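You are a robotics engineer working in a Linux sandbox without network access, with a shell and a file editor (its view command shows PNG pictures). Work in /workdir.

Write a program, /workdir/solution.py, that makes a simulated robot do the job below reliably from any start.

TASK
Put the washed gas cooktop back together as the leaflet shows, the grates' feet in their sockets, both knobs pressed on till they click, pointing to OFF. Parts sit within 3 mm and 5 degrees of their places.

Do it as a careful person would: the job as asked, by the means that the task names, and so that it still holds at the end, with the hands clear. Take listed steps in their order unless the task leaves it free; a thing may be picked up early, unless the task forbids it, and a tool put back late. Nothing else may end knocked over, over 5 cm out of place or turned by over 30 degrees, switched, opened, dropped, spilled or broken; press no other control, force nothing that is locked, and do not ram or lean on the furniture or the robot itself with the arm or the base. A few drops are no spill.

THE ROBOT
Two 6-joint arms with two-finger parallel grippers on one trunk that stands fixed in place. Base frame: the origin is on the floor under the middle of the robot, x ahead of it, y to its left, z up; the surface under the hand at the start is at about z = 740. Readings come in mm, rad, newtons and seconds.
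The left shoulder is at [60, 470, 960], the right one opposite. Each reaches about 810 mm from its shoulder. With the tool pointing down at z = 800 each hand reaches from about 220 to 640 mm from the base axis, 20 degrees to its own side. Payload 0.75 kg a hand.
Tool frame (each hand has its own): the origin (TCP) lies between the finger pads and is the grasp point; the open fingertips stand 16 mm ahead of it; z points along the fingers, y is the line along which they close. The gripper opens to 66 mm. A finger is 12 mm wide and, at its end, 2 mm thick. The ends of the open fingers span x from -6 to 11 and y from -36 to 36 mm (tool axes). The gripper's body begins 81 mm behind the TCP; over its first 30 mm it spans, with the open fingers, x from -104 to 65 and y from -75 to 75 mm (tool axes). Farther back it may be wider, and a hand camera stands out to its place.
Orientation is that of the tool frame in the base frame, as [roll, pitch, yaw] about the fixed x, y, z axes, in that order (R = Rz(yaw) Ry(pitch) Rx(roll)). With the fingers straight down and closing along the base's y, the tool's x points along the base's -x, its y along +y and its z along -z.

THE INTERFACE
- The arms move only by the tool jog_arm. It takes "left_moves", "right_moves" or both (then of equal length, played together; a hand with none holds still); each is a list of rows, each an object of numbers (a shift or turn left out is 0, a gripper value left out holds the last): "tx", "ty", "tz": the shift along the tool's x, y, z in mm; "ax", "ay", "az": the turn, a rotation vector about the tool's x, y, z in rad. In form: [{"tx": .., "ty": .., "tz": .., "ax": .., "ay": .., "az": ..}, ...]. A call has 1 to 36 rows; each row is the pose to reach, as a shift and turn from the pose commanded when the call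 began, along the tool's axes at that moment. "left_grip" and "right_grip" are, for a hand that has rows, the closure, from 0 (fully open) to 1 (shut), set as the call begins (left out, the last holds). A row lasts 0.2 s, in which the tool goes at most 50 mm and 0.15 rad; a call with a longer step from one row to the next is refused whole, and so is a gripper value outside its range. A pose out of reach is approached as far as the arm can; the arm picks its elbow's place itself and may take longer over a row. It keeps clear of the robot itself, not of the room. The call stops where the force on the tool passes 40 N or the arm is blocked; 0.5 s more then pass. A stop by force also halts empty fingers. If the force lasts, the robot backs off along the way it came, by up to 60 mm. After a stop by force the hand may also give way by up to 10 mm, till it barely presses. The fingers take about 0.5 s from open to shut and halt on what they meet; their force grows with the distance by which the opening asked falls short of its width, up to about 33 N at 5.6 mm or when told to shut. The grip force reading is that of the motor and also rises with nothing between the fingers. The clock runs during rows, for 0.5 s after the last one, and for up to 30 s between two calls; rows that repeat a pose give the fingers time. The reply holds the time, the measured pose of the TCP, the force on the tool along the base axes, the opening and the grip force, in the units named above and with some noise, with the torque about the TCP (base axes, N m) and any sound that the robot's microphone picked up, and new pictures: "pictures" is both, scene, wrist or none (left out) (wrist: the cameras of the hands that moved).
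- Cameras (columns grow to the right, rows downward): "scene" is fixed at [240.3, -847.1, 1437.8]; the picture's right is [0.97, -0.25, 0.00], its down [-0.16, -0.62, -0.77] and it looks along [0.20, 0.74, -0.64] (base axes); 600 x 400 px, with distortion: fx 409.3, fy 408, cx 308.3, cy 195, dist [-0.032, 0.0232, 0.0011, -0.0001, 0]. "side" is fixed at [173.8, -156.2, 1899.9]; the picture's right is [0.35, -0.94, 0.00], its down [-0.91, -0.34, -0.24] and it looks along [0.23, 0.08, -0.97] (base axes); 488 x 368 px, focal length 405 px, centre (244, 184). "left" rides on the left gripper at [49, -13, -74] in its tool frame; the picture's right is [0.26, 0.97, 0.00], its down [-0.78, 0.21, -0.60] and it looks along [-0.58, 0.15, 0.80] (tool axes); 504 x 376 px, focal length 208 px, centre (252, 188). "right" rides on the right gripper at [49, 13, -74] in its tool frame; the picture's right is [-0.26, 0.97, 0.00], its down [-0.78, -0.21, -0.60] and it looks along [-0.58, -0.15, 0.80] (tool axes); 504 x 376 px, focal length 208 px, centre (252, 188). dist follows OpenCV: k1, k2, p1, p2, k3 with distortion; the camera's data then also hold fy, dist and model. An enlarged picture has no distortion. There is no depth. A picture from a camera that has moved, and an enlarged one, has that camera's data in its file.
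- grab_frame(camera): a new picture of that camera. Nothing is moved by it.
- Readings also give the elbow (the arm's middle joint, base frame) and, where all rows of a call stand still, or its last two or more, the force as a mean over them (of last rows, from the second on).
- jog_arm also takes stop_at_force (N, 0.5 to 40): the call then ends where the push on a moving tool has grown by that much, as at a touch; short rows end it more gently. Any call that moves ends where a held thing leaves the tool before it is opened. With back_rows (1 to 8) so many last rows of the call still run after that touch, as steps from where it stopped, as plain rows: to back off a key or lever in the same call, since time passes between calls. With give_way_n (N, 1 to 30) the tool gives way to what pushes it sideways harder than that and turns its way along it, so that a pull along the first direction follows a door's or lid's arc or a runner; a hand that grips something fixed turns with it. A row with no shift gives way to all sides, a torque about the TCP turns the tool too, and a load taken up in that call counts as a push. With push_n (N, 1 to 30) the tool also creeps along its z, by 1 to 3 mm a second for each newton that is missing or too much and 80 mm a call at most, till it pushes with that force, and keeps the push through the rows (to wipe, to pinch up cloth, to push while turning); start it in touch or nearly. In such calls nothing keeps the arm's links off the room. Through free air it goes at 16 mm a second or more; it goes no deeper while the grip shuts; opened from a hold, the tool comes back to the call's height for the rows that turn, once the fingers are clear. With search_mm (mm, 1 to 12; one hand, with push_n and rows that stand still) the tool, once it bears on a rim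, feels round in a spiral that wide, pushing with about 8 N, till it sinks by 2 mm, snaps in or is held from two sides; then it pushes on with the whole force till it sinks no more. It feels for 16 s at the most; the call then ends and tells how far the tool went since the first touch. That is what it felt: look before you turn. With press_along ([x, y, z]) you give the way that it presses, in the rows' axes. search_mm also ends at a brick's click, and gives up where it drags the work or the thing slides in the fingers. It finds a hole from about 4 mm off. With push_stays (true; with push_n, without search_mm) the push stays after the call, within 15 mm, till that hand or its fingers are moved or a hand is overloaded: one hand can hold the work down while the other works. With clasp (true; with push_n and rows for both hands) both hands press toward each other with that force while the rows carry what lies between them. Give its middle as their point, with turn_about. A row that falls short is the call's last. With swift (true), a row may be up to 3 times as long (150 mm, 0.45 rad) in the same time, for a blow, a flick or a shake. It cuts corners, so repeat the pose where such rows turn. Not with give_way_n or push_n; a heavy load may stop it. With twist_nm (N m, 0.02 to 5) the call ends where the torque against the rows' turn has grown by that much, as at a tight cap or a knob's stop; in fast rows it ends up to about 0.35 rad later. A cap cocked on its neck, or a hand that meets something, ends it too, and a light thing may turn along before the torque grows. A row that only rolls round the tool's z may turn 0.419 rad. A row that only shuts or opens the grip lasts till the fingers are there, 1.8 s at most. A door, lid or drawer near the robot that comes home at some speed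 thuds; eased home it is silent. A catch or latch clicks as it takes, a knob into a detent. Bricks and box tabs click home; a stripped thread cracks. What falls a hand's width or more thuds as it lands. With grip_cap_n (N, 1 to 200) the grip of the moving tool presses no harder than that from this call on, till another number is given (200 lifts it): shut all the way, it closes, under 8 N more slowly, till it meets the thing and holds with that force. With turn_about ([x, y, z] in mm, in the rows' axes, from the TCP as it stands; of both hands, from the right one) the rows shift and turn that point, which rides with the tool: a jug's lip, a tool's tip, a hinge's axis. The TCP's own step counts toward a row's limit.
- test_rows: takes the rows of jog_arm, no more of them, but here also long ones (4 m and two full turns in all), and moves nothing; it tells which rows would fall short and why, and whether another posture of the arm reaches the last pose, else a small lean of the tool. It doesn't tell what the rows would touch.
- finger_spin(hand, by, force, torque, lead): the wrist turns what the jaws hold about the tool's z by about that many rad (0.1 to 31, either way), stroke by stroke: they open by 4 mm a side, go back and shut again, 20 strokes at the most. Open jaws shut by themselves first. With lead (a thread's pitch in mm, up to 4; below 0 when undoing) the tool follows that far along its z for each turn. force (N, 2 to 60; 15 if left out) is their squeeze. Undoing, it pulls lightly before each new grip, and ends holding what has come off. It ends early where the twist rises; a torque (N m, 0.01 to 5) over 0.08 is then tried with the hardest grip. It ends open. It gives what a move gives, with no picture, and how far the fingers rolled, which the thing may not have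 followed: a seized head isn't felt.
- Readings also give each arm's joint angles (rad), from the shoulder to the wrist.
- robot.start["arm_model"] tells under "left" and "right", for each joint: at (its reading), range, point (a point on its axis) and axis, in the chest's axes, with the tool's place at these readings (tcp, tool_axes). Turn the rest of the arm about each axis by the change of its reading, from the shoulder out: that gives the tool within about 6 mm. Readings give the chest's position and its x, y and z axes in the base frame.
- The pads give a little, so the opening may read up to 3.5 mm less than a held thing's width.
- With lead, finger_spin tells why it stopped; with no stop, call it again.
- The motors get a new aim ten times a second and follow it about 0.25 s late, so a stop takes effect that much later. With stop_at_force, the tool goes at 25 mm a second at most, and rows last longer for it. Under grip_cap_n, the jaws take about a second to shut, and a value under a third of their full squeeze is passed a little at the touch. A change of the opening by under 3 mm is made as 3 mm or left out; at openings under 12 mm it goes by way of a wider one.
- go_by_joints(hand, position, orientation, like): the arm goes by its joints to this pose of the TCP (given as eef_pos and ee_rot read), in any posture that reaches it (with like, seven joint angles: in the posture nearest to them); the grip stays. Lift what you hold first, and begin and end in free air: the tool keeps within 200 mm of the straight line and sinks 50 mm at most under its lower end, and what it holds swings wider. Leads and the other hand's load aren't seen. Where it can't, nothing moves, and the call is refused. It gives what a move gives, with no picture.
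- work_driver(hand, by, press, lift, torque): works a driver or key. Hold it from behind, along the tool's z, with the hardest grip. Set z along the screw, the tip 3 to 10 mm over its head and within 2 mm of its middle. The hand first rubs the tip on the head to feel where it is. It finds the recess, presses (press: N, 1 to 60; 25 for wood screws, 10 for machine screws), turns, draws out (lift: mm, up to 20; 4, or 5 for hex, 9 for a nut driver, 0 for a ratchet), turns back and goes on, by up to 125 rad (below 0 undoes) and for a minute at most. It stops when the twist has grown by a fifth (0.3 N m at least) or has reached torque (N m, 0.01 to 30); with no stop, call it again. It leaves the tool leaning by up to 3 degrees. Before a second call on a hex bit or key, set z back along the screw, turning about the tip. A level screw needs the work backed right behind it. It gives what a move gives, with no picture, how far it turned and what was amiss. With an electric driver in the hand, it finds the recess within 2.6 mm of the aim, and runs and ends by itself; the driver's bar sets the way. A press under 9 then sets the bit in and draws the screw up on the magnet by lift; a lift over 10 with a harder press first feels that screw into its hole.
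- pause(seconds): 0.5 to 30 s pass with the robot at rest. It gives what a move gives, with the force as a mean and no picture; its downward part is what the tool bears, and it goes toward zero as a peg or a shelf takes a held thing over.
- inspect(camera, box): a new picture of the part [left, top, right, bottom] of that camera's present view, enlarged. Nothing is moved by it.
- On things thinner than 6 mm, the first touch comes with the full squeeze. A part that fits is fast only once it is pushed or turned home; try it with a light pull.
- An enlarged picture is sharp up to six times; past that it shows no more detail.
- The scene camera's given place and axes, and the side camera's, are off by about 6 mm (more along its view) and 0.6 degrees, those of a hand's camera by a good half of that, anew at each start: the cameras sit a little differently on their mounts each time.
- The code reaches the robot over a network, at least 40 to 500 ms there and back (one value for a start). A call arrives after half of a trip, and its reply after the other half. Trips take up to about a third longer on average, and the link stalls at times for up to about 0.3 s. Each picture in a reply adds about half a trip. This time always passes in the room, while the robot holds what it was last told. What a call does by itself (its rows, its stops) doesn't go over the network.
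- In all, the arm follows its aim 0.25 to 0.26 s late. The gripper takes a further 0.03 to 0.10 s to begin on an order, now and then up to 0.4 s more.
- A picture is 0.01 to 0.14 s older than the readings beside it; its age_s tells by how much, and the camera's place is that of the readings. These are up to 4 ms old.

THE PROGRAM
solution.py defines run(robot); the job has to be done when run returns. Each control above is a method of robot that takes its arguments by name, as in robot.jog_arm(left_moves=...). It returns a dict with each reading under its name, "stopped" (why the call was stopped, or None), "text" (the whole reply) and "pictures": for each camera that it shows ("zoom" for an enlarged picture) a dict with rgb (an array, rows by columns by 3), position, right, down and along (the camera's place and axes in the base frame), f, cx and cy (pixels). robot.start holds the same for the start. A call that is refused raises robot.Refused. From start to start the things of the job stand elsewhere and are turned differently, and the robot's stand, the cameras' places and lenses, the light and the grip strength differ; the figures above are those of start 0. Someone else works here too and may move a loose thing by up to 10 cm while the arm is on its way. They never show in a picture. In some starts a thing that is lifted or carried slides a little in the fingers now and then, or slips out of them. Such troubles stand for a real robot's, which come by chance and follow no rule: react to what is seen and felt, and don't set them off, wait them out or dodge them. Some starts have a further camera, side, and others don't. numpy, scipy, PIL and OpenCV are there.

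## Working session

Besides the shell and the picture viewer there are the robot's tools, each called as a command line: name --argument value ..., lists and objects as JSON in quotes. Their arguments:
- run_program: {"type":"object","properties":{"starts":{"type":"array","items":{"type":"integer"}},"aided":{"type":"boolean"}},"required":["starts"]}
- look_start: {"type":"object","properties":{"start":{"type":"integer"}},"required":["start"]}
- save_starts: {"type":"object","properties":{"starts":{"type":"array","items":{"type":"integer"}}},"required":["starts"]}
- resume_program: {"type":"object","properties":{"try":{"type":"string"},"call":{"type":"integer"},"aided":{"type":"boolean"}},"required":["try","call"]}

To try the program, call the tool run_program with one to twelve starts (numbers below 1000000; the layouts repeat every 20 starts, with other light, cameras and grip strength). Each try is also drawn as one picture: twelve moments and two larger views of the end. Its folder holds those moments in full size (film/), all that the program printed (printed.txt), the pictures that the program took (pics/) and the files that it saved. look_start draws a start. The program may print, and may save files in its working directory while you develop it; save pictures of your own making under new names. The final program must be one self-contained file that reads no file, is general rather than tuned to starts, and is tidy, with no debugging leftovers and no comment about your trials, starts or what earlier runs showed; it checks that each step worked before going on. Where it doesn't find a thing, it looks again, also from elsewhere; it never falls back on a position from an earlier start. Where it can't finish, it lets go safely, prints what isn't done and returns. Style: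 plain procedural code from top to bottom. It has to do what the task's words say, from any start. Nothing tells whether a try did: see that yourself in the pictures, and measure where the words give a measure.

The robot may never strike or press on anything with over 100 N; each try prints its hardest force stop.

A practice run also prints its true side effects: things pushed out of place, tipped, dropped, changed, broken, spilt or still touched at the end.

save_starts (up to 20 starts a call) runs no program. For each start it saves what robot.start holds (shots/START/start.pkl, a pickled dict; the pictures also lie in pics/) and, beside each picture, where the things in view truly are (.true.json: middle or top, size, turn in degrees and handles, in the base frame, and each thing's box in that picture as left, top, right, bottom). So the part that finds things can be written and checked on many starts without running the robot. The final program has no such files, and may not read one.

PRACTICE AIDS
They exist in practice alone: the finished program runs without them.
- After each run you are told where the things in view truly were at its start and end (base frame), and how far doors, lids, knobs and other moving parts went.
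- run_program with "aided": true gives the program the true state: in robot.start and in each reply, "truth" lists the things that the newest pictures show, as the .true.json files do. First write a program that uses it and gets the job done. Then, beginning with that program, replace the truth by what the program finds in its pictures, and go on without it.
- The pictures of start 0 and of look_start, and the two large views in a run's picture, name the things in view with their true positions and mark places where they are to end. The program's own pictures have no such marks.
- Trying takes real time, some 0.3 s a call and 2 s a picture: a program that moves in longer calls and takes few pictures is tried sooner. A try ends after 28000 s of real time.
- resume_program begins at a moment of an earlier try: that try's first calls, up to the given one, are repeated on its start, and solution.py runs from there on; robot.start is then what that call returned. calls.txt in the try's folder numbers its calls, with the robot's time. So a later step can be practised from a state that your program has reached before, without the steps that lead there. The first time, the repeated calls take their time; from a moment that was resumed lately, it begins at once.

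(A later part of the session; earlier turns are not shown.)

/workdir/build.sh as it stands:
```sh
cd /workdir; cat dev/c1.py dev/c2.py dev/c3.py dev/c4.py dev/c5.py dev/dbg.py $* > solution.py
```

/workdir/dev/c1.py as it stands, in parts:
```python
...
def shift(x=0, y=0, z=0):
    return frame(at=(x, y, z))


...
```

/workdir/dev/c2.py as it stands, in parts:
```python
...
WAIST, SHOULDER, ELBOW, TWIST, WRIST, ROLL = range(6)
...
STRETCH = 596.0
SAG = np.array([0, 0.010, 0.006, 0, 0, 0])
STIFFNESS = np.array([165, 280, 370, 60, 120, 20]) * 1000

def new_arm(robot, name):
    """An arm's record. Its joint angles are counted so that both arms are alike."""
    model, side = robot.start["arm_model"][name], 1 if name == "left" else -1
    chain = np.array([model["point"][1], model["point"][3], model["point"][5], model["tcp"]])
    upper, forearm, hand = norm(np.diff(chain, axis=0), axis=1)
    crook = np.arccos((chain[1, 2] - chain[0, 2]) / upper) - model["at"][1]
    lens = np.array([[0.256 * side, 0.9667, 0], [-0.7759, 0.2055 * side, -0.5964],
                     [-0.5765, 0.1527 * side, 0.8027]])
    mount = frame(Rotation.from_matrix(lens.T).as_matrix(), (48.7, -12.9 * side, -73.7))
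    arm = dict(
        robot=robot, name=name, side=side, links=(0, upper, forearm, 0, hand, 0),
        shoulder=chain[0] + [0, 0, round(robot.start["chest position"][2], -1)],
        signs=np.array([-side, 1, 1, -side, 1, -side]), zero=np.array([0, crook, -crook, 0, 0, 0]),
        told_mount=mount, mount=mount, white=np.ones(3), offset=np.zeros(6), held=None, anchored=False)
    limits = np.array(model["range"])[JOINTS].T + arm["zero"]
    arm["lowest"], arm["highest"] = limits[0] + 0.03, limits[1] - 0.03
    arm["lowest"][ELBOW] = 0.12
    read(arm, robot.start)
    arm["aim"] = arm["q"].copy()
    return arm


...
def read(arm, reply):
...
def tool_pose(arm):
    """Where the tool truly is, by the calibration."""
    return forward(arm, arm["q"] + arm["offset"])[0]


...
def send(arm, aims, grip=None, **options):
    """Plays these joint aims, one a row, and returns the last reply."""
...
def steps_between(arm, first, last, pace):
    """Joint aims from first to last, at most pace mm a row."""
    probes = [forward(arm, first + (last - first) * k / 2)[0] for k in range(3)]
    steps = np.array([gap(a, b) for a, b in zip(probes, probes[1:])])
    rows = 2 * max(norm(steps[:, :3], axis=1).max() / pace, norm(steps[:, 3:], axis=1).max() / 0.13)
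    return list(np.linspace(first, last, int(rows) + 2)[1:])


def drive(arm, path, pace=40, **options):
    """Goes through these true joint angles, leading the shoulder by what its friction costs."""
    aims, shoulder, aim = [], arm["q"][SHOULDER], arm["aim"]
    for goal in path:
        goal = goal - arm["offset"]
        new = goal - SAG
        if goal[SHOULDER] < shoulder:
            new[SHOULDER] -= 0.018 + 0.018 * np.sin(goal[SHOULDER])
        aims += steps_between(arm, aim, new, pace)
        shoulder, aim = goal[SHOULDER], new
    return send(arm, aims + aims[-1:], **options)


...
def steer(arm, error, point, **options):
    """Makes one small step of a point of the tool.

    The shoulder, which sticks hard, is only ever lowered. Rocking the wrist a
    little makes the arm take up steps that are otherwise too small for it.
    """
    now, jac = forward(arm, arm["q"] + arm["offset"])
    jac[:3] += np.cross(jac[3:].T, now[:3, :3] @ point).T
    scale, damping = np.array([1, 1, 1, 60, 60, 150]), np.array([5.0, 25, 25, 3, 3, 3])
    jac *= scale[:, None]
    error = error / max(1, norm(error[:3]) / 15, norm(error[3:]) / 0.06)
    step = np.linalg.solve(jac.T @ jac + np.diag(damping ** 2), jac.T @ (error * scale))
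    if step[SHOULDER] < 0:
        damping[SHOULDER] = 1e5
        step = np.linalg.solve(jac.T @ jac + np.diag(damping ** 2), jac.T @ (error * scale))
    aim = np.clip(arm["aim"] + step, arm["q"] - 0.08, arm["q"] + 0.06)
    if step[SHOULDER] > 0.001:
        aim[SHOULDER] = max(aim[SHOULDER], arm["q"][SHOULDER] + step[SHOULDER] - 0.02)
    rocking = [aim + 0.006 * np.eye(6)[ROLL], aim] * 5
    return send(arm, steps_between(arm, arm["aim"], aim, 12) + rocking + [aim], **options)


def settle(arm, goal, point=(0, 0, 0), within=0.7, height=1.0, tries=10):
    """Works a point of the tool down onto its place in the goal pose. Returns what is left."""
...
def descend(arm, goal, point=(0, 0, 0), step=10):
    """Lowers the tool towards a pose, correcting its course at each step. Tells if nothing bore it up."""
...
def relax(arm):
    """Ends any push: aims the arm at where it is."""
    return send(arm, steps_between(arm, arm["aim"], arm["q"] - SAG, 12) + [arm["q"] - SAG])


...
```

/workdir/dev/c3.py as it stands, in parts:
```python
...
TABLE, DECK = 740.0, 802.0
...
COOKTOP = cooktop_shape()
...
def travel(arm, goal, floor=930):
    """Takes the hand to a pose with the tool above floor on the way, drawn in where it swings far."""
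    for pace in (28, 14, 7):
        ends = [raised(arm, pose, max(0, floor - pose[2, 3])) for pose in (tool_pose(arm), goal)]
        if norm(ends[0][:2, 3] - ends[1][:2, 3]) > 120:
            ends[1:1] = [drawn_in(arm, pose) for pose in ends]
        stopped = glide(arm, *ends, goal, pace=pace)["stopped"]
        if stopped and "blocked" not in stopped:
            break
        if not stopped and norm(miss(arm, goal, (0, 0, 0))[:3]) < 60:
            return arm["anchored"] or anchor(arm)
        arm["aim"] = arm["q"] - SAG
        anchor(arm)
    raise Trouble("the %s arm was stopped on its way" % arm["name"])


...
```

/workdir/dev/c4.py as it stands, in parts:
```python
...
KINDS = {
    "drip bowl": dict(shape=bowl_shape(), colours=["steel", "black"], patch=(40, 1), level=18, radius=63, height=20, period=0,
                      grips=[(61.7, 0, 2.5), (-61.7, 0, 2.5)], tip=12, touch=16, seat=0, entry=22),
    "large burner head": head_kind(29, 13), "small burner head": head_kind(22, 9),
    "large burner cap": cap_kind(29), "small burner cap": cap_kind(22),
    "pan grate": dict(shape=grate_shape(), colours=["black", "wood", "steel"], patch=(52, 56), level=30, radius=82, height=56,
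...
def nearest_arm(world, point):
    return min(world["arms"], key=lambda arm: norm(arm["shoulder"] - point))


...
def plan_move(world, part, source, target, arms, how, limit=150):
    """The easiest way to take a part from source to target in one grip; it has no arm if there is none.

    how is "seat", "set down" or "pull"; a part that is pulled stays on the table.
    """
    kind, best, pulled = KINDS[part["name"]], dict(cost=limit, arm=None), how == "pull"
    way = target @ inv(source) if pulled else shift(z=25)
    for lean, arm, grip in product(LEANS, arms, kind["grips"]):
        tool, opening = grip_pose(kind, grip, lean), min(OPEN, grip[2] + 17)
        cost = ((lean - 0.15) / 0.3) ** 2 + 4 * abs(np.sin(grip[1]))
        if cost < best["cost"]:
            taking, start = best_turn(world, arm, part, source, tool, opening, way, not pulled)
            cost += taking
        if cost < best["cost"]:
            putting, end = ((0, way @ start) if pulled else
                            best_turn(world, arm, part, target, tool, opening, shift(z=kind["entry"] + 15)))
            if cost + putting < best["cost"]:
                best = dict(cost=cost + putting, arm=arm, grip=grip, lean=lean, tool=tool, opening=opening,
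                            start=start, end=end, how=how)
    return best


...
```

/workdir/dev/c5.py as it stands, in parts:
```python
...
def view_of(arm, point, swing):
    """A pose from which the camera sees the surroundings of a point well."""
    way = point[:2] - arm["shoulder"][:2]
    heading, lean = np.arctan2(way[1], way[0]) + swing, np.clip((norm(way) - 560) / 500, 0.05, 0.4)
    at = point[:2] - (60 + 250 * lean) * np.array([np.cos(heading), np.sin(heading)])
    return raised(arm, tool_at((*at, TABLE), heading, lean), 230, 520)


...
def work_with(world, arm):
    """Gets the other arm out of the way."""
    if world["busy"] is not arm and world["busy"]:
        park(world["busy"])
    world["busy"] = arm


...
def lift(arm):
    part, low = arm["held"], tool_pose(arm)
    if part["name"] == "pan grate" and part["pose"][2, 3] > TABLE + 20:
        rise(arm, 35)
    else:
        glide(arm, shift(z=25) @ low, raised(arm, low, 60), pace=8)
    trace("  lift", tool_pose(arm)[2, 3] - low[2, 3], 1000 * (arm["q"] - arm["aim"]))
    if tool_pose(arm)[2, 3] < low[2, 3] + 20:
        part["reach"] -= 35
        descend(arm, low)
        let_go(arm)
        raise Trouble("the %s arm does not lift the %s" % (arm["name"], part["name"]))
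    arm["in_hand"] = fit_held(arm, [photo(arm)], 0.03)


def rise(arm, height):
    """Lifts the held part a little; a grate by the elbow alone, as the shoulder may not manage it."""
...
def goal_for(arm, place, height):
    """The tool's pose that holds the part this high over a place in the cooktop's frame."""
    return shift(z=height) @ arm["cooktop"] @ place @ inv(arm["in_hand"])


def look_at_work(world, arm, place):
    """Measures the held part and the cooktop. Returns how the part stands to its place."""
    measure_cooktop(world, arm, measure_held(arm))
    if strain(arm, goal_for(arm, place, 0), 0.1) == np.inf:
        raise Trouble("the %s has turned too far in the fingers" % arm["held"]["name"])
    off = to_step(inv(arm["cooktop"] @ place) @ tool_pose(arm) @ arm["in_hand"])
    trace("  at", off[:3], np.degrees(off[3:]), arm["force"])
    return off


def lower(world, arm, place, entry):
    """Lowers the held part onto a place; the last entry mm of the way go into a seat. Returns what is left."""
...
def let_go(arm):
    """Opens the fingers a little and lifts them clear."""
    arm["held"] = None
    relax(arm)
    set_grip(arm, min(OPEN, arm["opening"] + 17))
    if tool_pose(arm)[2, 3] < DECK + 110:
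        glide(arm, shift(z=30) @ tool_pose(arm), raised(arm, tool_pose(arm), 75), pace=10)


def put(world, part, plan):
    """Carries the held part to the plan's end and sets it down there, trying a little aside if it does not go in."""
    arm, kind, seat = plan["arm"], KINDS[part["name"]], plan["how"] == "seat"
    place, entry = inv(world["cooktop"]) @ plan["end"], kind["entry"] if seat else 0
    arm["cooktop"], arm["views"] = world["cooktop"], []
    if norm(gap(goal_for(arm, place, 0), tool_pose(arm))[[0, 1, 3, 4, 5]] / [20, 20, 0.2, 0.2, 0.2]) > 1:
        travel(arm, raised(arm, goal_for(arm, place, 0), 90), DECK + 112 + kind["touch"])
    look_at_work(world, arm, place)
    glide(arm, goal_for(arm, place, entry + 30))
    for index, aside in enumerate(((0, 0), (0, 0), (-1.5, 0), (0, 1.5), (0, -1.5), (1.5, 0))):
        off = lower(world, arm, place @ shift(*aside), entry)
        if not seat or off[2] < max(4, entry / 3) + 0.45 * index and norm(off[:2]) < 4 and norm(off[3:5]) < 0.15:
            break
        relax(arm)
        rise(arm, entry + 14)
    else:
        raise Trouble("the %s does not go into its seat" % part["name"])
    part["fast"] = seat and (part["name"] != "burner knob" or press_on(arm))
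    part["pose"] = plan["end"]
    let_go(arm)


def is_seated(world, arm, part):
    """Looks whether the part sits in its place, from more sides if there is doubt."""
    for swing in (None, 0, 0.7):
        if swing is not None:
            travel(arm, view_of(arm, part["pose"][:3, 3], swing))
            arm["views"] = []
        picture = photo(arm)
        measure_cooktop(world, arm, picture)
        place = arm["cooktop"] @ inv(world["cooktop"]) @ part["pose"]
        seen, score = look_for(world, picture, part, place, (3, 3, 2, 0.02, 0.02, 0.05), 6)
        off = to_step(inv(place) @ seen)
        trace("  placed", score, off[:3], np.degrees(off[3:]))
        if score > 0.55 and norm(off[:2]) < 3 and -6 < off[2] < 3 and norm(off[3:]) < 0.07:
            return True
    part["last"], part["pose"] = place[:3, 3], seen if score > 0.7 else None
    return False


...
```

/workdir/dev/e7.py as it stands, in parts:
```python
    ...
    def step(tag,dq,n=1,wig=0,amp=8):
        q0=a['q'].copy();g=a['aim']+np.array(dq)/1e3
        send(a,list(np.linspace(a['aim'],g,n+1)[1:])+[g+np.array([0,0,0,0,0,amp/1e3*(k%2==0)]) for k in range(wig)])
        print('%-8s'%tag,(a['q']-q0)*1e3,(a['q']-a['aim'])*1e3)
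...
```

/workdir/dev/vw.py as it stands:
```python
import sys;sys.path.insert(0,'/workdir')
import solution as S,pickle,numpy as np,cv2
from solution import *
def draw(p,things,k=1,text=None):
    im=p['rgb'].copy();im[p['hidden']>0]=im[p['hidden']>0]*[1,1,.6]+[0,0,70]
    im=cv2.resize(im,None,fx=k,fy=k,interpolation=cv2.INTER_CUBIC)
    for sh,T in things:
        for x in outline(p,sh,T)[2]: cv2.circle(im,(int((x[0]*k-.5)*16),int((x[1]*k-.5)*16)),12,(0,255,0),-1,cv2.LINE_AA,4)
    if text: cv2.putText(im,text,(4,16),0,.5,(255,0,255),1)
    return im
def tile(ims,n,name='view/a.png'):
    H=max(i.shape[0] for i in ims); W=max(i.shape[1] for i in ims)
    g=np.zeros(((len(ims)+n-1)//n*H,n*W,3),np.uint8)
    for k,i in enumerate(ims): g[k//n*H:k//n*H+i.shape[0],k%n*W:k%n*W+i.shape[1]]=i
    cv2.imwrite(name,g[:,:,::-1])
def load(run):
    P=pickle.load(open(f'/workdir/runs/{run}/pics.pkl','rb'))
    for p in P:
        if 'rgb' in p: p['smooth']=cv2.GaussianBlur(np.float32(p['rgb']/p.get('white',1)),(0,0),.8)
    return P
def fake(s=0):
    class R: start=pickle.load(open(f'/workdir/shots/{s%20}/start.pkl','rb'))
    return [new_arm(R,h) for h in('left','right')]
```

```bash
cd /workdir && git status 2>/dev/null | head -3; mkdir -p bak && cp -r dev bak/dev_020 && python3 - <<'E'
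import re
def sub(f,a,b,n=1):
    s=open(f).read(); assert s.count(a)>=1,(f,a); 
    if n==1: assert s.count(a)==1,(f,a,s.count(a))
    open(f,'w').write(s.replace(a,b))
c2,c3,c4,c5=['dev/c%d.py'%k for k in (2,3,4,5)]
sub(c2,"offset=np.zeros(6), held=None, anchored=False)","offset=np.zeros(6), sag=SAG, held=None,\n        anchored=False)")
sub(c2,"new = goal - SAG","new = goal - arm[\"sag\"]")
sub(c2,"""arm["q"][SHOULDER] + step[SHOULDER] - 0.02)""","""(arm["q"] + step - arm["sag"])[SHOULDER] - 0.01)""")
sub(c2,"""    return send(arm, steps_between(arm, arm["aim"], arm["q"] - SAG, 12) + [arm["q"] - SAG])""","""    aim = arm["q"] - arm["sag"]
    return send(arm, steps_between(arm, arm["aim"], aim, 12) + [aim])""")
sub(c2,"SAG = np.array([0, 0.010, 0.006, 0, 0, 0])","SAG = np.array([0, 0.010, 0.006, 0, 0, 0])\nLADEN_SAG = np.array([0, 0.022, 0.010, 0, 0, 0])")
sub(c3,"""arm["aim"] = arm["q"] - SAG""","""arm["aim"] = arm["q"] - arm["sag"]""")
sub(c4,"cost = ((lean - 0.15) / 0.3) ** 2 + 4 * abs(np.sin(grip[1]))","cost = ((lean - 0.15) / 0.3) ** 2 + (max(0, lean - 0.7) / 0.08) ** 2 + 4 * abs(np.sin(grip[1]))")
sub(c5,"""    part, low = arm["held"], tool_pose(arm)
    if part["name"] == "pan grate" and part["pose"][2, 3] > TABLE + 20:""","""    part, low = arm["held"], tool_pose(arm)
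    arm["sag"] = LADEN_SAG if part["name"] == "pan grate" else SAG
    if part["name"] == "pan grate" and part["pose"][2, 3] > TABLE + 20:""")
sub(c5,"""    arm["held"] = None
    relax(arm)""","""    arm.update(held=None, sag=SAG)
    relax(arm)""")
sub(c5,"""    look_at_work(world, arm, place)
    descend(arm, goal_for(arm, place, entry + 6), arm["in_hand"][:3, 3])
    look_at_work(world, arm, place)
    settle(arm, goal_for(arm, place, entry + 2.5), arm["in_hand"][:3, 3], height=2)""","""    hover = entry + 1.7 + 0.035 * KINDS[arm["held"]["name"]]["radius"]
    look_at_work(world, arm, place)
    descend(arm, goal_for(arm, place, hover + 3.5), arm["in_hand"][:3, 3])
    look_at_work(world, arm, place)
    settle(arm, goal_for(arm, place, hover), arm["in_hand"][:3, 3], height=2)""")
sub(c5,"""    for index, aside in enumerate(((0, 0), (0, 0), (-1.5, 0), (0, 1.5), (0, -1.5), (1.5, 0))):
        off = lower(world, arm, place @ shift(*aside), entry)
        if not seat or off[2] < max(4, entry / 3) + 0.45 * index and norm(off[:2]) < 4 and norm(off[3:5]) < 0.15:
            break
        relax(arm)
        rise(arm, entry + 14)
""","""    for index, aside in enumerate(((0, 0), (-1, 0), (-2.5, 0), (1.5, 0), (0, 1.5), (0, -1.5))):
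        off = lower(world, arm, place @ shift(*aside), entry)
        if not seat or off[2] < max(4, entry / 3) + 0.45 * index and norm(off[:2]) < 6 and norm(off[3:5]) < 0.15:
            break
        if part["name"] == "pan grate" and index == 3:
            break  # It stands safely on the sockets' rims, to be looked at and gripped anew.
        relax(arm)
        rise(arm, entry + 14)
""")
sub(c5,"""        if swing is not None:
            travel(arm, view_of(arm, part["pose"][:3, 3], swing))
            arm["views"] = []
""","""        if swing is not None:
            arm = nearest_arm(world, part["pose"][:3, 3])
            work_with(world, arm)
            travel(arm, view_of(arm, part["pose"][:3, 3], swing))
            arm["cooktop"], arm["views"] = world["cooktop"], []
""")
E
sh build.sh; sed -n 1,200p dev/a7.py >/dev/null; timeout 500 python3 dev/a7.py | cut -c1-250
```

```text
 0 [500.  -2.] l    0/ 6 r    0/ 6 l    2/30 L    8/ 6[280  -6 740] l    0/14 r    1/14 l    6/38 r    0/14 l    4/ 2 r    3/ 2 1
 1 [542. 149.] l    0/ 2 r    8/42 l    0/14 l    7/26 l    0/ 6 l    4/26 l    0/18 (pull 52/30 [-72. -34.]) (pull 26/14 [-51.  19.]) r   16/50 l    4/ 2 R   10/ 2[322 -11 740] 8
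 2 [529. -59.] l    3/22 r    0/ 2 l    9/46 r    2/26 l    3/26 r    0/10 l    2/26 r    0/10 l    6/ 2 r    0/ 2 1
 3 [551.  23.] l    1/10 r    1/18 l    6/42 L   11/ 6[371   6 740] l    1/22 r    2/26 l    2/26 r    4/34 l    4/ 2 r    1/ 2 2
 4 [521.  70.] l    0/ 2 r    3/18 l    1/22 L   11/ 2[321  54 740] l    1/10 r    3/26 l    0/10 r    2/22 l    0/ 6 r    2/ 2 2
 5 [ 574. -101.] l    8/38 r    1/ 6 r   12/42 r    0/18 l    8/42 r    1/14 l    9/38 r    7/42 L   15/14[334  39 740] r    0/ 6 7
 6 [535. 150.] l    0/ 6 r    8/38 R   10/14[440 -10 802] l    6/26 l    0/ 6 l    3/26 (pull 10/22 [-73. -32.]) l    0/14 (pull 20/14 [-28.  11.]) r   11/46 l    2/ 2 r    9/30 9
 7 [563. -50.] l    3/22 r    1/14 R   11/ 2[ 332 -139  740] r    2/26 l    3/30 r    2/22 l    3/22 (pull 10/18 [-53.  14.]) r    1/22 l    3/10 r    2/ 2 3
 8 [495.  16.] l    0/ 2 r    1/ 6 l    1/22 L    9/ 2[297 -34 740] l    0/10 r    2/14 l    0/10 (pull 10/18 [-79. -14.]) r    0/14 l    1/ 2 r    6/ 2 2
 9 [557.  17.] l    1/10 r    2/18 R    9/ 6[ 361 -110  740] L   12/ 6[376  30 740] l    2/22 r    2/26 l    1/18 r    2/22 l    6/ 2 r    1/ 2 3
10 [535. -48.] l    2/18 r    0/ 6 R   11/ 2[ 339 -138  740] r    0/18 R   10/ 2[ 339 -138  740] r    1/14 (pull 54/38 [-77.  20.]) (pull 11/18 [-53.  14.]) l    1/22 r    2/30 l    5/ 2 R   14/18[ 431 -353  740] 8
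11 [525.  -6.] l    2/14 r    0/ 6 R    9/ 2[309 -93 740] r    6/42 l    2/22 r    0/14 l    1/22 r    1/22 l    2/ 2 r    4/ 2 2
12 [502.   1.] l    0/ 2 r    1/ 6 l    4/38 L   12/ 2[405  31 802] l    1/14 r    0/18 l    0/10 r    0/14 l    2/ 2 r    5/ 2 2
13 [520. -60.] l    2/14 r    0/ 6 R   10/ 2[337 -39 740] L    9/ 2[293  -4 740] l    2/22 r    1/14 l    1/18 r    0/10 l    3/ 2 r    8/ 2 3
14 [574.  24.] l    2/18 r    3/22 l    3/34 L   11/ 6[395  51 740] l    2/22 r    4/30 l    1/22 r    5/38 l    1/ 2 r    2/ 6 2
15 [512.  -5.] l    0/ 6 r    0/10 l    2/30 r    4/38 l    1/14 r    1/18 l    0/14 r    0/14 l    4/ 2 r    4/ 2 1
16 [511.   1.] l    1/ 6 r    0/ 6 l    2/30 r    2/30 l    1/18 r    1/14 l    2/30 r    0/10 l    5/ 2 r    3/ 2 0
17 [507.  37.] l    0/ 2 r    1/10 l    0/18 r    3/34 l    0/10 r    1/22 l    0/ 6 r    1/18 l    1/ 2 r    1/ 2 0
18 [543.  35.] l    1/ 6 r    2/18 l    1/18 L   10/ 2[323  75 740] l    1/18 r    2/26 (pull 43/30 [-68.  42.]) l    5/38 r    3/34 l    2/10 r    1/ 6 5
19 [589.  12.] l    2/22 r    3/26 l    3/34 L   13/14[408 -25 740] l    3/26 r    3/30 (pull 54/38 [-79.  13.]) (pull 12/18 [-54.   9.]) l    2/30 (pull 13/18 [-78. -17.]) r    2/30 l    5/ 2 r    4/ 6 11
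```

```bash
cd /workdir && cat > dev/a25.py <<'E'
from vw import *
import sys
P=load(sys.argv[1]); t0,t1=map(float,sys.argv[2:4]); tags=sys.argv[4].split(',')
ims=[]
for p in P:
    if t0<p['t']<t1 and p['tag'] in tags:
        g=dict(p,rgb=np.uint8(255*(p['rgb']/255.)**.7))
        sh=COOKTOP if p['tag']=='top' else KINDS[p['name']]['shape'] if 'name' in p else None
        ims.append(draw(g,[(sh,p['found'])] if sh else [],1 if len(sys.argv)<6 else int(sys.argv[5]),'%s %d'%(p['tag'],p['t'])))
print(len(ims)); tile(ims[:9 if len(sys.argv)<6 else 4],3 if len(sys.argv)<6 else 2)
E
python3 dev/a25.py 020_start26 867 916 look,held,top
```

```text
13
```

View /workdir/view/a.png

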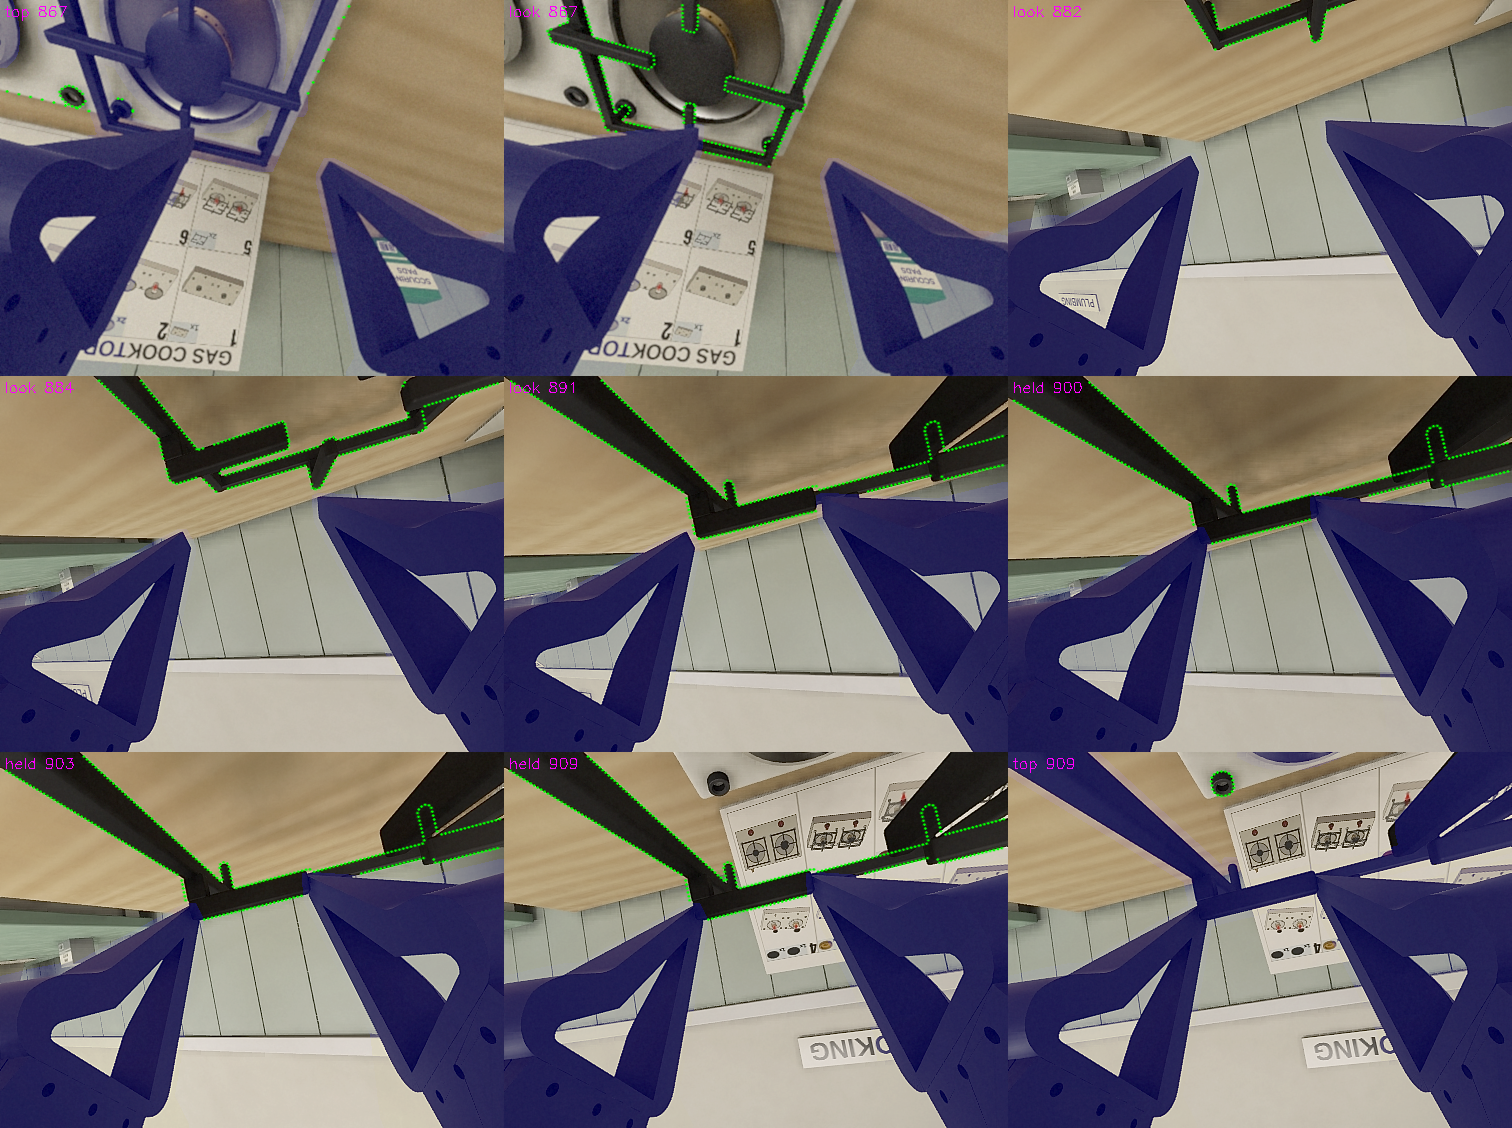

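run_program --starts '[26,21,25,41,46,6]' --aided true

```text
start 26: the program ran to its end; ended at 1224 s after 512 calls; force stops 0; side effects: none; picture: runs/021_start26/film.png
truly, at the start (base frame, mm): gas cooktop middle [547.0, 150.0, 782.0], turned -90.0 degrees; drip bowl middle [440.0, 441.0, 750.0], turned 84.0 degrees; large burner head middle [426.0, -104.0, 753.0], turned -109.0 degrees; large burner cap middle [358.0, 178.0, 747.0], turned -100.0 degrees; pan grate middle [688.0, 479.0, 768.0], turned 2.0 degrees; drip bowl middle [436.0, -231.0, 750.0], turned 90.0 degrees; small burner head middle [349.0, 313.0, 753.0], turned -17.0 degrees; small burner cap middle [338.0, 58.0, 747.0], turned -12.0 degrees; pan grate middle [640.0, -220.0, 768.0], turned 74.0 degrees; burner knob middle [350.0, 571.0, 753.0], turned 24.0 degrees; burner knob middle [425.0, -392.0, 753.0], turned -156.0 degrees
truly, at the end (base frame, mm): gas cooktop middle [547.0, 150.0, 782.0], turned -90.0 degrees; drip bowl middle [566.0, 250.0, 812.0], turned 109.0 degrees; large burner head middle [565.0, 250.0, 825.0], turned -107.0 degrees; large burner cap middle [565.0, 249.0, 839.0], turned -114.0 degrees; pan grate middle [566.0, 249.0, 830.0], turned 0.0 degrees; drip bowl middle [566.0, 51.0, 812.0], turned -174.0 degrees; small burner head middle [566.0, 50.0, 825.0], turned -104.0 degrees; small burner cap middle [565.0, 50.0, 839.0], turned -37.0 degrees; pan grate middle [566.0, 51.0, 830.0], turned 90.0 degrees; burner knob middle [438.0, 250.0, 817.0], turned -90.0 degrees; burner knob middle [438.0, 50.0, 817.0], turned -91.0 degrees
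not done: []

start 21: the program ran to its end; ended at 1223 s after 537 calls; force stops 0; side effects: none; picture: runs/021_start21/film.png
truly, at the start (base frame, mm): gas cooktop middle [554.0, 149.0, 782.0], turned -90.0 degrees; drip bowl middle [350.0, 532.0, 750.0], turned -178.0 degrees; large burner head middle [355.0, -41.0, 753.0], turned 172.0 degrees; large burner cap middle [349.0, 193.0, 747.0], turned -116.0 degrees; pan grate middle [619.0, 475.0, 768.0], turned 9.0 degrees; drip bowl middle [436.0, -180.0, 750.0], turned -95.0 degrees; small burner head middle [380.0, 396.0, 753.0], turned 35.0 degrees; small burner cap middle [339.0, 95.0, 747.0], turned 91.0 degrees; pan grate middle [683.0, -177.0, 768.0], turned 102.0 degrees; burner knob middle [546.0, 650.0, 753.0], turned 162.0 degrees; burner knob middle [325.0, -327.0, 753.0], turned -45.0 degrees
truly, at the end (base frame, mm): gas cooktop middle [554.0, 149.0, 782.0], turned -90.0 degrees; drip bowl middle [573.0, 248.0, 812.0], turned -148.0 degrees; large burner head middle [571.0, 249.0, 825.0], turned 178.0 degrees; large burner cap middle [571.0, 249.0, 839.0], turned -132.0 degrees; pan grate middle [571.0, 248.0, 830.0], turned 0.0 degrees; drip bowl middle [574.0, 49.0, 812.0], turned 177.0 degrees; small burner head middle [573.0, 49.0, 825.0], turned 66.0 degrees; small burner cap middle [573.0, 49.0, 839.0], turned 67.0 degrees; pan grate middle [572.0, 48.0, 830.0], turned 90.0 degrees; burner knob middle [444.0, 248.0, 817.0], turned -90.0 degrees; burner knob middle [446.0, 48.0, 817.0], turned -89.0 degrees
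Trying again: the drip bowl has slipped out of the fingers.
Trying again: the small burner cap is not where it was.
not done: []

start 25: the program ran to its end; ended at 1939 s after 759 calls; force stops 2, the hardest at 40 N; side effects: none; picture: runs/021_start25/film.png
truly, at the start (base frame, mm): gas cooktop middle [586.0, -101.0, 782.0], turned -90.0 degrees; drip bowl middle [413.0, 269.0, 750.0], turned 21.0 degrees; large burner head middle [369.0, -278.0, 753.0], turned 139.0 degrees; large burner cap middle [334.0, -43.0, 747.0], turned 78.0 degrees; pan grate middle [631.0, 352.0, 768.0], turned 9.0 degrees; drip bowl middle [388.0, -452.0, 750.0], turned -82.0 degrees; small burner head middle [321.0, 38.0, 753.0], turned 9.0 degrees; small burner cap middle [339.0, -181.0, 747.0], turned -87.0 degrees; pan grate middle [679.0, -488.0, 768.0], turned -158.0 degrees; burner knob middle [558.0, 179.0, 753.0], turned -44.0 degrees; burner knob middle [510.0, -650.0, 753.0], turned -119.0 degrees
truly, at the end (base frame, mm): gas cooktop middle [586.0, -101.0, 782.0], turned -90.0 degrees; drip bowl middle [605.0, -2.0, 812.0], turned -89.0 degrees; large burner head middle [604.0, -1.0, 825.0], turned -114.0 degrees; large burner cap middle [604.0, 0.0, 839.0], turned 140.0 degrees; pan grate middle [605.0, -1.0, 830.0], turned 0.0 degrees; drip bowl middle [604.0, -200.0, 812.0], turned 19.0 degrees; small burner head middle [605.0, -201.0, 825.0], turned -37.0 degrees; small burner cap middle [606.0, -201.0, 839.0], turned -54.0 degrees; pan grate middle [605.0, -201.0, 830.0], turned -89.0 degrees; burner knob middle [477.0, -2.0, 817.0], turned -90.0 degrees; burner knob middle [478.0, -202.0, 817.0], turned -90.0 degrees
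Trying again: the pan grate has turned too far in the fingers.
not done: []

start 41: the program ran to its end; ended at 1297 s after 511 calls; force stops 0; side effects: none; picture: runs/021_start41/film.png
truly, at the start (base frame, mm): gas cooktop middle [554.0, 149.0, 782.0], turned -90.0 degrees; drip bowl middle [350.0, 532.0, 750.0], turned -178.0 degrees; large burner head middle [355.0, -41.0, 753.0], turned 172.0 degrees; large burner cap middle [349.0, 193.0, 747.0], turned -116.0 degrees; pan grate middle [619.0, 475.0, 768.0], turned 9.0 degrees; drip bowl middle [436.0, -180.0, 750.0], turned -95.0 degrees; small burner head middle [380.0, 396.0, 753.0], turned 35.0 degrees; small burner cap middle [339.0, 95.0, 747.0], turned 91.0 degrees; pan grate middle [683.0, -177.0, 768.0], turned 102.0 degrees; burner knob middle [546.0, 650.0, 753.0], turned 162.0 degrees; burner knob middle [325.0, -327.0, 753.0], turned -45.0 degrees
truly, at the end (base frame, mm): gas cooktop middle [554.0, 149.0, 782.0], turned -90.0 degrees; drip bowl middle [570.0, 249.0, 812.0], turned 80.0 degrees; large burner head middle [572.0, 249.0, 825.0], turned -168.0 degrees; large burner cap middle [572.0, 249.0, 839.0], turned -130.0 degrees; pan grate middle [571.0, 250.0, 830.0], turned 0.0 degrees; drip bowl middle [574.0, 50.0, 812.0], turned 180.0 degrees; small burner head middle [573.0, 49.0, 825.0], turned 71.0 degrees; small burner cap middle [573.0, 48.0, 839.0], turned 40.0 degrees; pan grate middle [572.0, 49.0, 830.0], turned 90.0 degrees; burner knob middle [444.0, 248.0, 817.0], turned -89.0 degrees; burner knob middle [446.0, 48.0, 817.0], turned -89.0 degrees
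Trying again: the drip bowl is not where it was.
Trying again: the pan grate is not where it was.
not done: []

start 46: the program ran to its end; ended at 1162 s after 531 calls; force stops 0; side effects: none; picture: runs/021_start46/film.png
truly, at the start (base frame, mm): gas cooktop middle [547.0, 150.0, 782.0], turned -90.0 degrees; drip bowl middle [440.0, 441.0, 750.0], turned 84.0 degrees; large burner head middle [426.0, -104.0, 753.0], turned -109.0 degrees; large burner cap middle [358.0, 178.0, 747.0], turned -100.0 degrees; pan grate middle [688.0, 479.0, 768.0], turned 2.0 degrees; drip bowl middle [436.0, -231.0, 750.0], turned 90.0 degrees; small burner head middle [349.0, 313.0, 753.0], turned -17.0 degrees; small burner cap middle [338.0, 58.0, 747.0], turned -12.0 degrees; pan grate middle [640.0, -220.0, 768.0], turned 74.0 degrees; burner knob middle [350.0, 571.0, 753.0], turned 24.0 degrees; burner knob middle [425.0, -392.0, 753.0], turned -156.0 degrees
truly, at the end (base frame, mm): gas cooktop middle [547.0, 150.0, 782.0], turned -90.0 degrees; drip bowl middle [566.0, 249.0, 812.0], turned 109.0 degrees; large burner head middle [565.0, 250.0, 825.0], turned -115.0 degrees; large burner cap middle [566.0, 250.0, 839.0], turned -125.0 degrees; pan grate middle [565.0, 250.0, 830.0], turned 0.0 degrees; drip bowl middle [567.0, 50.0, 812.0], turned 26.0 degrees; small burner head middle [565.0, 49.0, 825.0], turned -103.0 degrees; small burner cap middle [566.0, 49.0, 839.0], turned -37.0 degrees; pan grate middle [565.0, 50.0, 830.0], turned 90.0 degrees; burner knob middle [438.0, 250.0, 817.0], turned -90.0 degrees; burner knob middle [438.0, 50.0, 817.0], turned -89.0 degrees
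Trying again: the drip bowl has slipped out of the fingers.
Trying again: the large burner cap is not where it was.
not done: []

start 6: the program ran to its end; ended at 1014 s after 448 calls; force stops 0; side effects: none; picture: runs/021_start6/film.png
truly, at the start (base frame, mm): gas cooktop middle [547.0, 150.0, 782.0], turned -90.0 degrees; drip bowl middle [440.0, 441.0, 750.0], turned 84.0 degrees; large burner head middle [426.0, -104.0, 753.0], turned -109.0 degrees; large burner cap middle [358.0, 178.0, 747.0], turned -100.0 degrees; pan grate middle [688.0, 479.0, 768.0], turned 2.0 degrees; drip bowl middle [436.0, -231.0, 750.0], turned 90.0 degrees; small burner head middle [349.0, 313.0, 753.0], turned -17.0 degrees; small burner cap middle [338.0, 58.0, 747.0], turned -12.0 degrees; pan grate middle [640.0, -220.0, 768.0], turned 74.0 degrees; burner knob middle [350.0, 571.0, 753.0], turned 24.0 degrees; burner knob middle [425.0, -392.0, 753.0], turned -156.0 degrees
truly, at the end (base frame, mm): gas cooktop middle [547.0, 150.0, 782.0], turned -90.0 degrees; drip bowl middle [565.0, 249.0, 812.0], turned 100.0 degrees; large burner head middle [566.0, 250.0, 825.0], turned -76.0 degrees; large burner cap middle [566.0, 250.0, 839.0], turned -113.0 degrees; pan grate middle [565.0, 249.0, 830.0], turned 0.0 degrees; drip bowl middle [566.0, 51.0, 812.0], turned 21.0 degrees; small burner head middle [565.0, 50.0, 825.0], turned -103.0 degrees; small burner cap middle [565.0, 49.0, 839.0], turned -38.0 degrees; pan grate middle [566.0, 51.0, 830.0], turned 90.0 degrees; burner knob middle [350.0, 571.0, 753.0], turned 24.0 degrees; burner knob middle [425.0, -392.0, 753.0], turned -156.0 degrees
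Trying again: the large burner head is not where it was.
The burner knob is not to be seen.
not done: [('burner knob', 'left'), ('burner knob', 'right')]
```

```bash
cd /workdir && python3 dev/st.py 021; python3 dev/st.py 021 "pan grate" | cut -c1-220; grep END runs/021*/trace.txt; grep -n "seen burner knob" runs/021_start6/trace.txt | head -30
```

```text
21 drip bowl l l c0 l2 seat t112 ! 156 [] stopped in row 5 (left hand): the held thing left the tool; t TROUBLE the drip bowl has slipped out of the fingers 155.5
21 small burner cap r l c4 l26 seat t607 TROUBLE the small burner cap is not where it was 616.7
21 burner knob r r c10 l2 set down t1039 top 0.00
25 drip bowl l l c9 l42 seat t132 tries 3 held 0.32
25 pan grate l l c15 l46 seat t900 tries 4 placed [0.73, 0.89, 0.89] off [0.89, 9.3, -1.3, 7.5, -0.3, -0.2, -0.3]
25 pan grate l r c9 l42 seat t1254 held 0.49 ! 1311 [] stopped in row 2 (right hand): the force on the tool passed  TROUBLE the pan grate has turned too far in the fingers 1336.0 ! 1340 [] stopped in row 5 (right hand): the force on the tool passed 
26 drip bowl r r c7 l38 seat t238 look [0.69, 0.86, 0.89]
26 burner knob r r c9 l30 seat t1095 tries 2
41 drip bowl l l c0 l2 seat t122 look [0.42] TROUBLE the drip bowl is not where it was 138.1
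41 pan grate l l c0 l14 seat t682 look [1.0, 0.16] TROUBLE the pan grate is not where it was 693.3
41 burner knob r r c10 l2 set down t1084 top 0.00
46 drip bowl r r c8 l38 seat t230 ! 266 [] stopped in row 8 (right hand): the held thing left the tool;  TROUBLE the drip bowl has slipped out of the fingers 265.9
46 large burner cap l l c0 l6 seat t596 look [1.0, 0.06] TROUBLE the large burner cap is not where it was 603.6
46 pan grate r r c16 l50 seat t847 top 0.00
6 large burner head l r c10 l14 set down t348 look [0.96, 0.09] TROUBLE the large burner head is not where it was 359.5
21 pan grate l l c0 l14 seat t689 [[-0.2, -0.1, 15.9, 0.0, -0.1, -0.1, 1.1, -1.1, -1.8], [-0.1, -0.3, 0.0, -0.0, -0.1, -0.2, 2.7, -0.7, 2.4]]
21 pan grate r r c52 l30 pull t765 []
21 pan grate r r c26 l14 pull t810 []
21 pan grate r r c17 l50 seat t839 [[-1.7, 0.8, 16.8, 0.4, 0.2, -0.4, 1.6, 1.5, -3.5], [-1.1, -0.1, 1.0, -0.1, 0.3, 0.1, -3.4, -2.9, -3.1]]
25 pan grate l l c15 l46 seat t900 [[3.4, 0.0, 15.1, 0.9, 1.0, 0.3, -3.8, 4.2, -2.8], [6.9, 0.2, 6.0, 0.1, -0.2, 0.1, 0.4, -1.0, 5.3]] tries 4 placed [0.73, 0.89, 0.89] off [0.89, 9.3, -1.3, 7.5, -0.3, -0.2, -0.3]
25 pan grate l r c9 l42 seat t1254 [[10.2, 1.7, 45.5, -0.3, -0.8, -0.2, -9.2, -8.5, -5.7], [-3.1, -4.9, 20.2, -3.0, 1.9, 0.5, -1.0, -1.2, -3.4]] held 0.49 ! 1311 [] stopped in row 2 (right hand): the force on the tool pa
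25 pan grate l r c7 l42 seat t1366 [[0.2, 0.4, 16.9, -0.3, 0.3, 0.1, -3.0, -3.5, -2.9], [0.2, 0.6, -0.3, -0.1, 0.2, -0.0, 3.8, 4.2, -3.1]]
25 pan grate r r c10 l14 pull t1469 []
25 pan grate r r c0 l14 seat t1520 [[1.0, 0.4, 15.8, 0.1, -0.1, 0.3, 1.8, 0.5, -2.5], [0.7, -0.2, -0.3, 0.0, 0.1, 0.3, 4.2, 0.6, -0.9]]
26 pan grate l l c10 l18 pull t695 []
26 pan grate l l c0 l14 seat t748 [[0.6, -1.7, 14.3, 0.1, 0.2, -0.2, -0.1, -0.4, -3.4], [0.7, -0.7, -0.2, 0.0, 0.0, -0.0, -0.3, 0.4, -3.1]]
26 pan grate r r c18 l14 pull t832 []
26 pan grate r r c9 l42 seat t884 [[-0.1, -1.0, 11.0, 0.4, 0.2, -0.1, -5.5, -5.0, -4.1], [0.4, 0.2, 0.6, 0.5, -0.0, -0.1, -1.5, -1.3, -4.0]]
41 pan grate l l c0 l14 seat t682 [] look [1.0, 0.16] TROUBLE the pan grate is not where it was 693.3
41 pan grate l l c11 l22 pull t703 []
41 pan grate l l c0 l18 seat t749 [[0.0, 0.9, 14.2, 0.1, 0.1, -0.1, -0.4, -0.1, -3.1], [-0.5, 0.8, -0.5, 0.1, -0.0, 0.2, -1.1, 0.7, -2.6]]
41 pan grate r r c52 l30 pull t820 []
41 pan grate r r c26 l14 pull t865 []
41 pan grate r r c16 l50 seat t898 [[-1.2, 0.2, 16.9, 0.3, 0.1, -0.1, -4.1, -4.6, -3.2], [-0.6, -0.0, 0.6, 0.0, 0.1, -0.2, 1.7, 0.3, -0.4]]
46 pan grate l l c10 l18 pull t744 []
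46 pan grate l l c0 l14 seat t776 [[-0.7, -0.9, 14.5, 0.1, 0.2, -0.2, 1.7, -0.9, -1.9], [0.0, -0.2, -0.4, -0.0, -0.1, 0.1, -0.3, 0.6, 2.4]]
46 pan grate r r c16 l50 seat t847 [[-1.1, -1.4, 15.6, -0.3, 0.5, 0.1, -3.4, -5.4, -2.7], [-3.1, 0.3, 0.4, 0.2, 0.4, 0.2, -3.1, -3.2, 2.4]] top 0.00
6 pan grate l l c10 l18 pull t662 []
6 pan grate l l c0 l14 seat t701 [[0.2, 0.4, 14.2, 0.0, 0.1, 0.0, -0.5, 0.6, -2.7], [0.1, -0.9, 0.1, 0.1, -0.1, 0.0, -3.4, 2.2, -1.9]]
6 pan grate r r c18 l14 pull t791 []
6 pan grate r r c9 l42 seat t838 [[-2.3, 0.5, 11.7, 0.8, 1.1, -0.3, 5.0, 3.7, -3.8], [0.4, -0.9, 0.9, 0.4, 0.4, 0.3, 0.9, 0.0, -2.9]]
runs/021_start21/trace.txt:END bowlL(1.0,1.0,0,-0) headL(0.0,-1.0,0,0) capL(0.0,-1.0,0,0) grateL(1.0,-1.0,0,0) bowlR(0.0,2.0,0,-0) headR(0.0,1.0,0,0) capR(0.0,1.0,0,-0) grateR(1.0,0.0,0,0) knobL(1.0,-1.0,0,0) knobR(1.0,1.0,0,1)
runs/021_start25/trace.txt:END bowlL(1.0,1.0,0,-0) headL(0.0,0.0,0,-0) capL(-1.0,0.0,0,-0) grateL(0.0,1.0,0,0) bowlR(-1.0,0.0,0,-0) headR(0.0,1.0,0,-0) capR(0.0,2.0,0,-0) grateR(0.0,1.0,0,1) knobL(1.0,0.0,0,0) knobR(1.0,1.0,0,0)
runs/021_start26/trace.txt:END bowlL(0.0,1.0,0,0) headL(0.0,0.0,0,0) capL(1.0,0.0,0,-0) grateL(1.0,1.0,0,0) bowlR(-1.0,1.0,0,0) headR(0.0,1.0,0,-0) capR(0.0,0.0,0,-0) grateR(-1.0,1.0,0,0) knobL(0.0,0.0,0,0) knobR(0.0,0.0,0,-1)
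runs/021_start41/trace.txt:END bowlL(0.0,-2.0,0,0) headL(0.0,0.0,0,0) capL(0.0,0.0,0,0) grateL(-1.0,-1.0,0,0) bowlR(-1.0,2.0,0,0) headR(0.0,1.0,0,-0) capR(1.0,1.0,0,-0) grateR(0.0,0.0,0,0) knobL(1.0,-1.0,0,1) knobR(1.0,1.0,0,1)
runs/021_start46/trace.txt:END bowlL(1.0,1.0,0,0) headL(0.0,0.0,0,0) capL(0.0,1.0,0,-0) grateL(0.0,0.0,0,0) bowlR(0.0,2.0,0,0) headR(1.0,0.0,0,0) capR(1.0,1.0,0,-0) grateR(0.0,0.0,0,0) knobL(0.0,0.0,0,0) knobR(0.0,0.0,0,1)
runs/021_start6/trace.txt:END bowlL(1.0,0.0,0,-0) headL(0.0,1.0,0,0) capL(0.0,1.0,0,0) grateL(1.0,0.0,0,0) bowlR(-1.0,1.0,0,-0) headR(0.0,0.0,0,0) capR(1.0,0.0,0,0) grateR(-1.0,1.0,0,0) knobL(-321.0,-88.0,-64,114) knobR(442.0,-13.0,-64,-66)
11:    seen burner knob 740.0 0.61 1.0 [344.3 564.4 743.4] 96.82
14:    seen burner knob 740.0 0.8 1.0 [348.2 570.9 731.4] 127.24
17:    seen burner knob 802.0 0.62 1.0 [560.7 248.1 799.8] 124.32
22:    seen burner knob 740.0 0.62 0.5 [ 417.8 -390.1  744.4] -164.93
23:    seen burner knob 740.0 0.92 1.0 [ 417.3 -393.4  743.2] -64.43
24:    seen burner knob 740.0 0.61 1.0 [429.5 -95.  741.6] -2.22
25:    seen burner knob 740.0 0.91 1.0 [350.5 564.  727.7] 108.53
26:    seen burner knob 740.0 0.84 1.0 [352.4 563.4 721.4] 109.15
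27:    seen burner knob 802.0 0.83 1.0 [565.9  43.8 794.5] 32.77
28:    seen burner knob 740.0 0.64 0.79 [ 418.8 -366.5  759.1] 91.77
29:    seen burner knob 802.0 0.65 1.0 [557.8 245.4 807.5] -46.6
30:    seen burner knob 802.0 0.66 1.0 [558.3  50.1 806.6] 26.1
31:    seen burner knob 740.0 0.95 1.0 [ 427.9 -384.   726.9] -63.38
32:    seen burner knob 740.0 0.9 1.0 [ 423.2 -388.2  735.1] -62.63
33:    seen burner knob 740.0 1.0 1.0 [ 420.2 -394.6  739.3] -66.85
34:    seen burner knob 802.0 0.81 1.0 [566.4  53.2 794.4] -10.04
35:    seen burner knob 802.0 0.64 1.0 [549.1  30.8 812.7] -76.43
36:    seen burner knob 740.0 0.97 1.0 [ 417.5 -394.2  743. ] -66.72
37:    seen burner knob 802.0 0.78 1.0 [568.1  50.3 793.7] -27.39
38:    seen burner knob 802.0 0.65 1.0 [543.2  30.4 812.6] 170.2
39:    seen burner knob 802.0 0.78 1.0 [565.3  50.  795.8] -6.83
235:    seen burner knob 740.0 0.8 1.0 [351.7 579.3 729.3] 107.68
236:    seen burner knob 740.0 0.83 1.0 [356.2 592.4 718.2] 110.09
237:    seen burner knob 740.0 0.8 1.0 [344.2 566.8 743.8] 127.17
238:    seen burner knob 740.0 0.67 1.0 [833.9 326.8 748.2] -148.34
239:    seen burner knob 740.0 0.85 0.52 [ 416.3 -389.3  746.9] 127.46
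240:    seen burner knob 740.0 0.92 1.0 [ 417.5 -393.3  742.7] -62.32
241:    seen burner knob 740.0 0.84 1.0 [350.3 564.4 728. ] 108.32
242:    seen burner knob 740.0 0.69 0.42 [870.1  30.6 750. ] -87.63
243:    seen burner knob 740.0 0.79 0.57 [ 420.7 -383.6  747.1] -69.37
```

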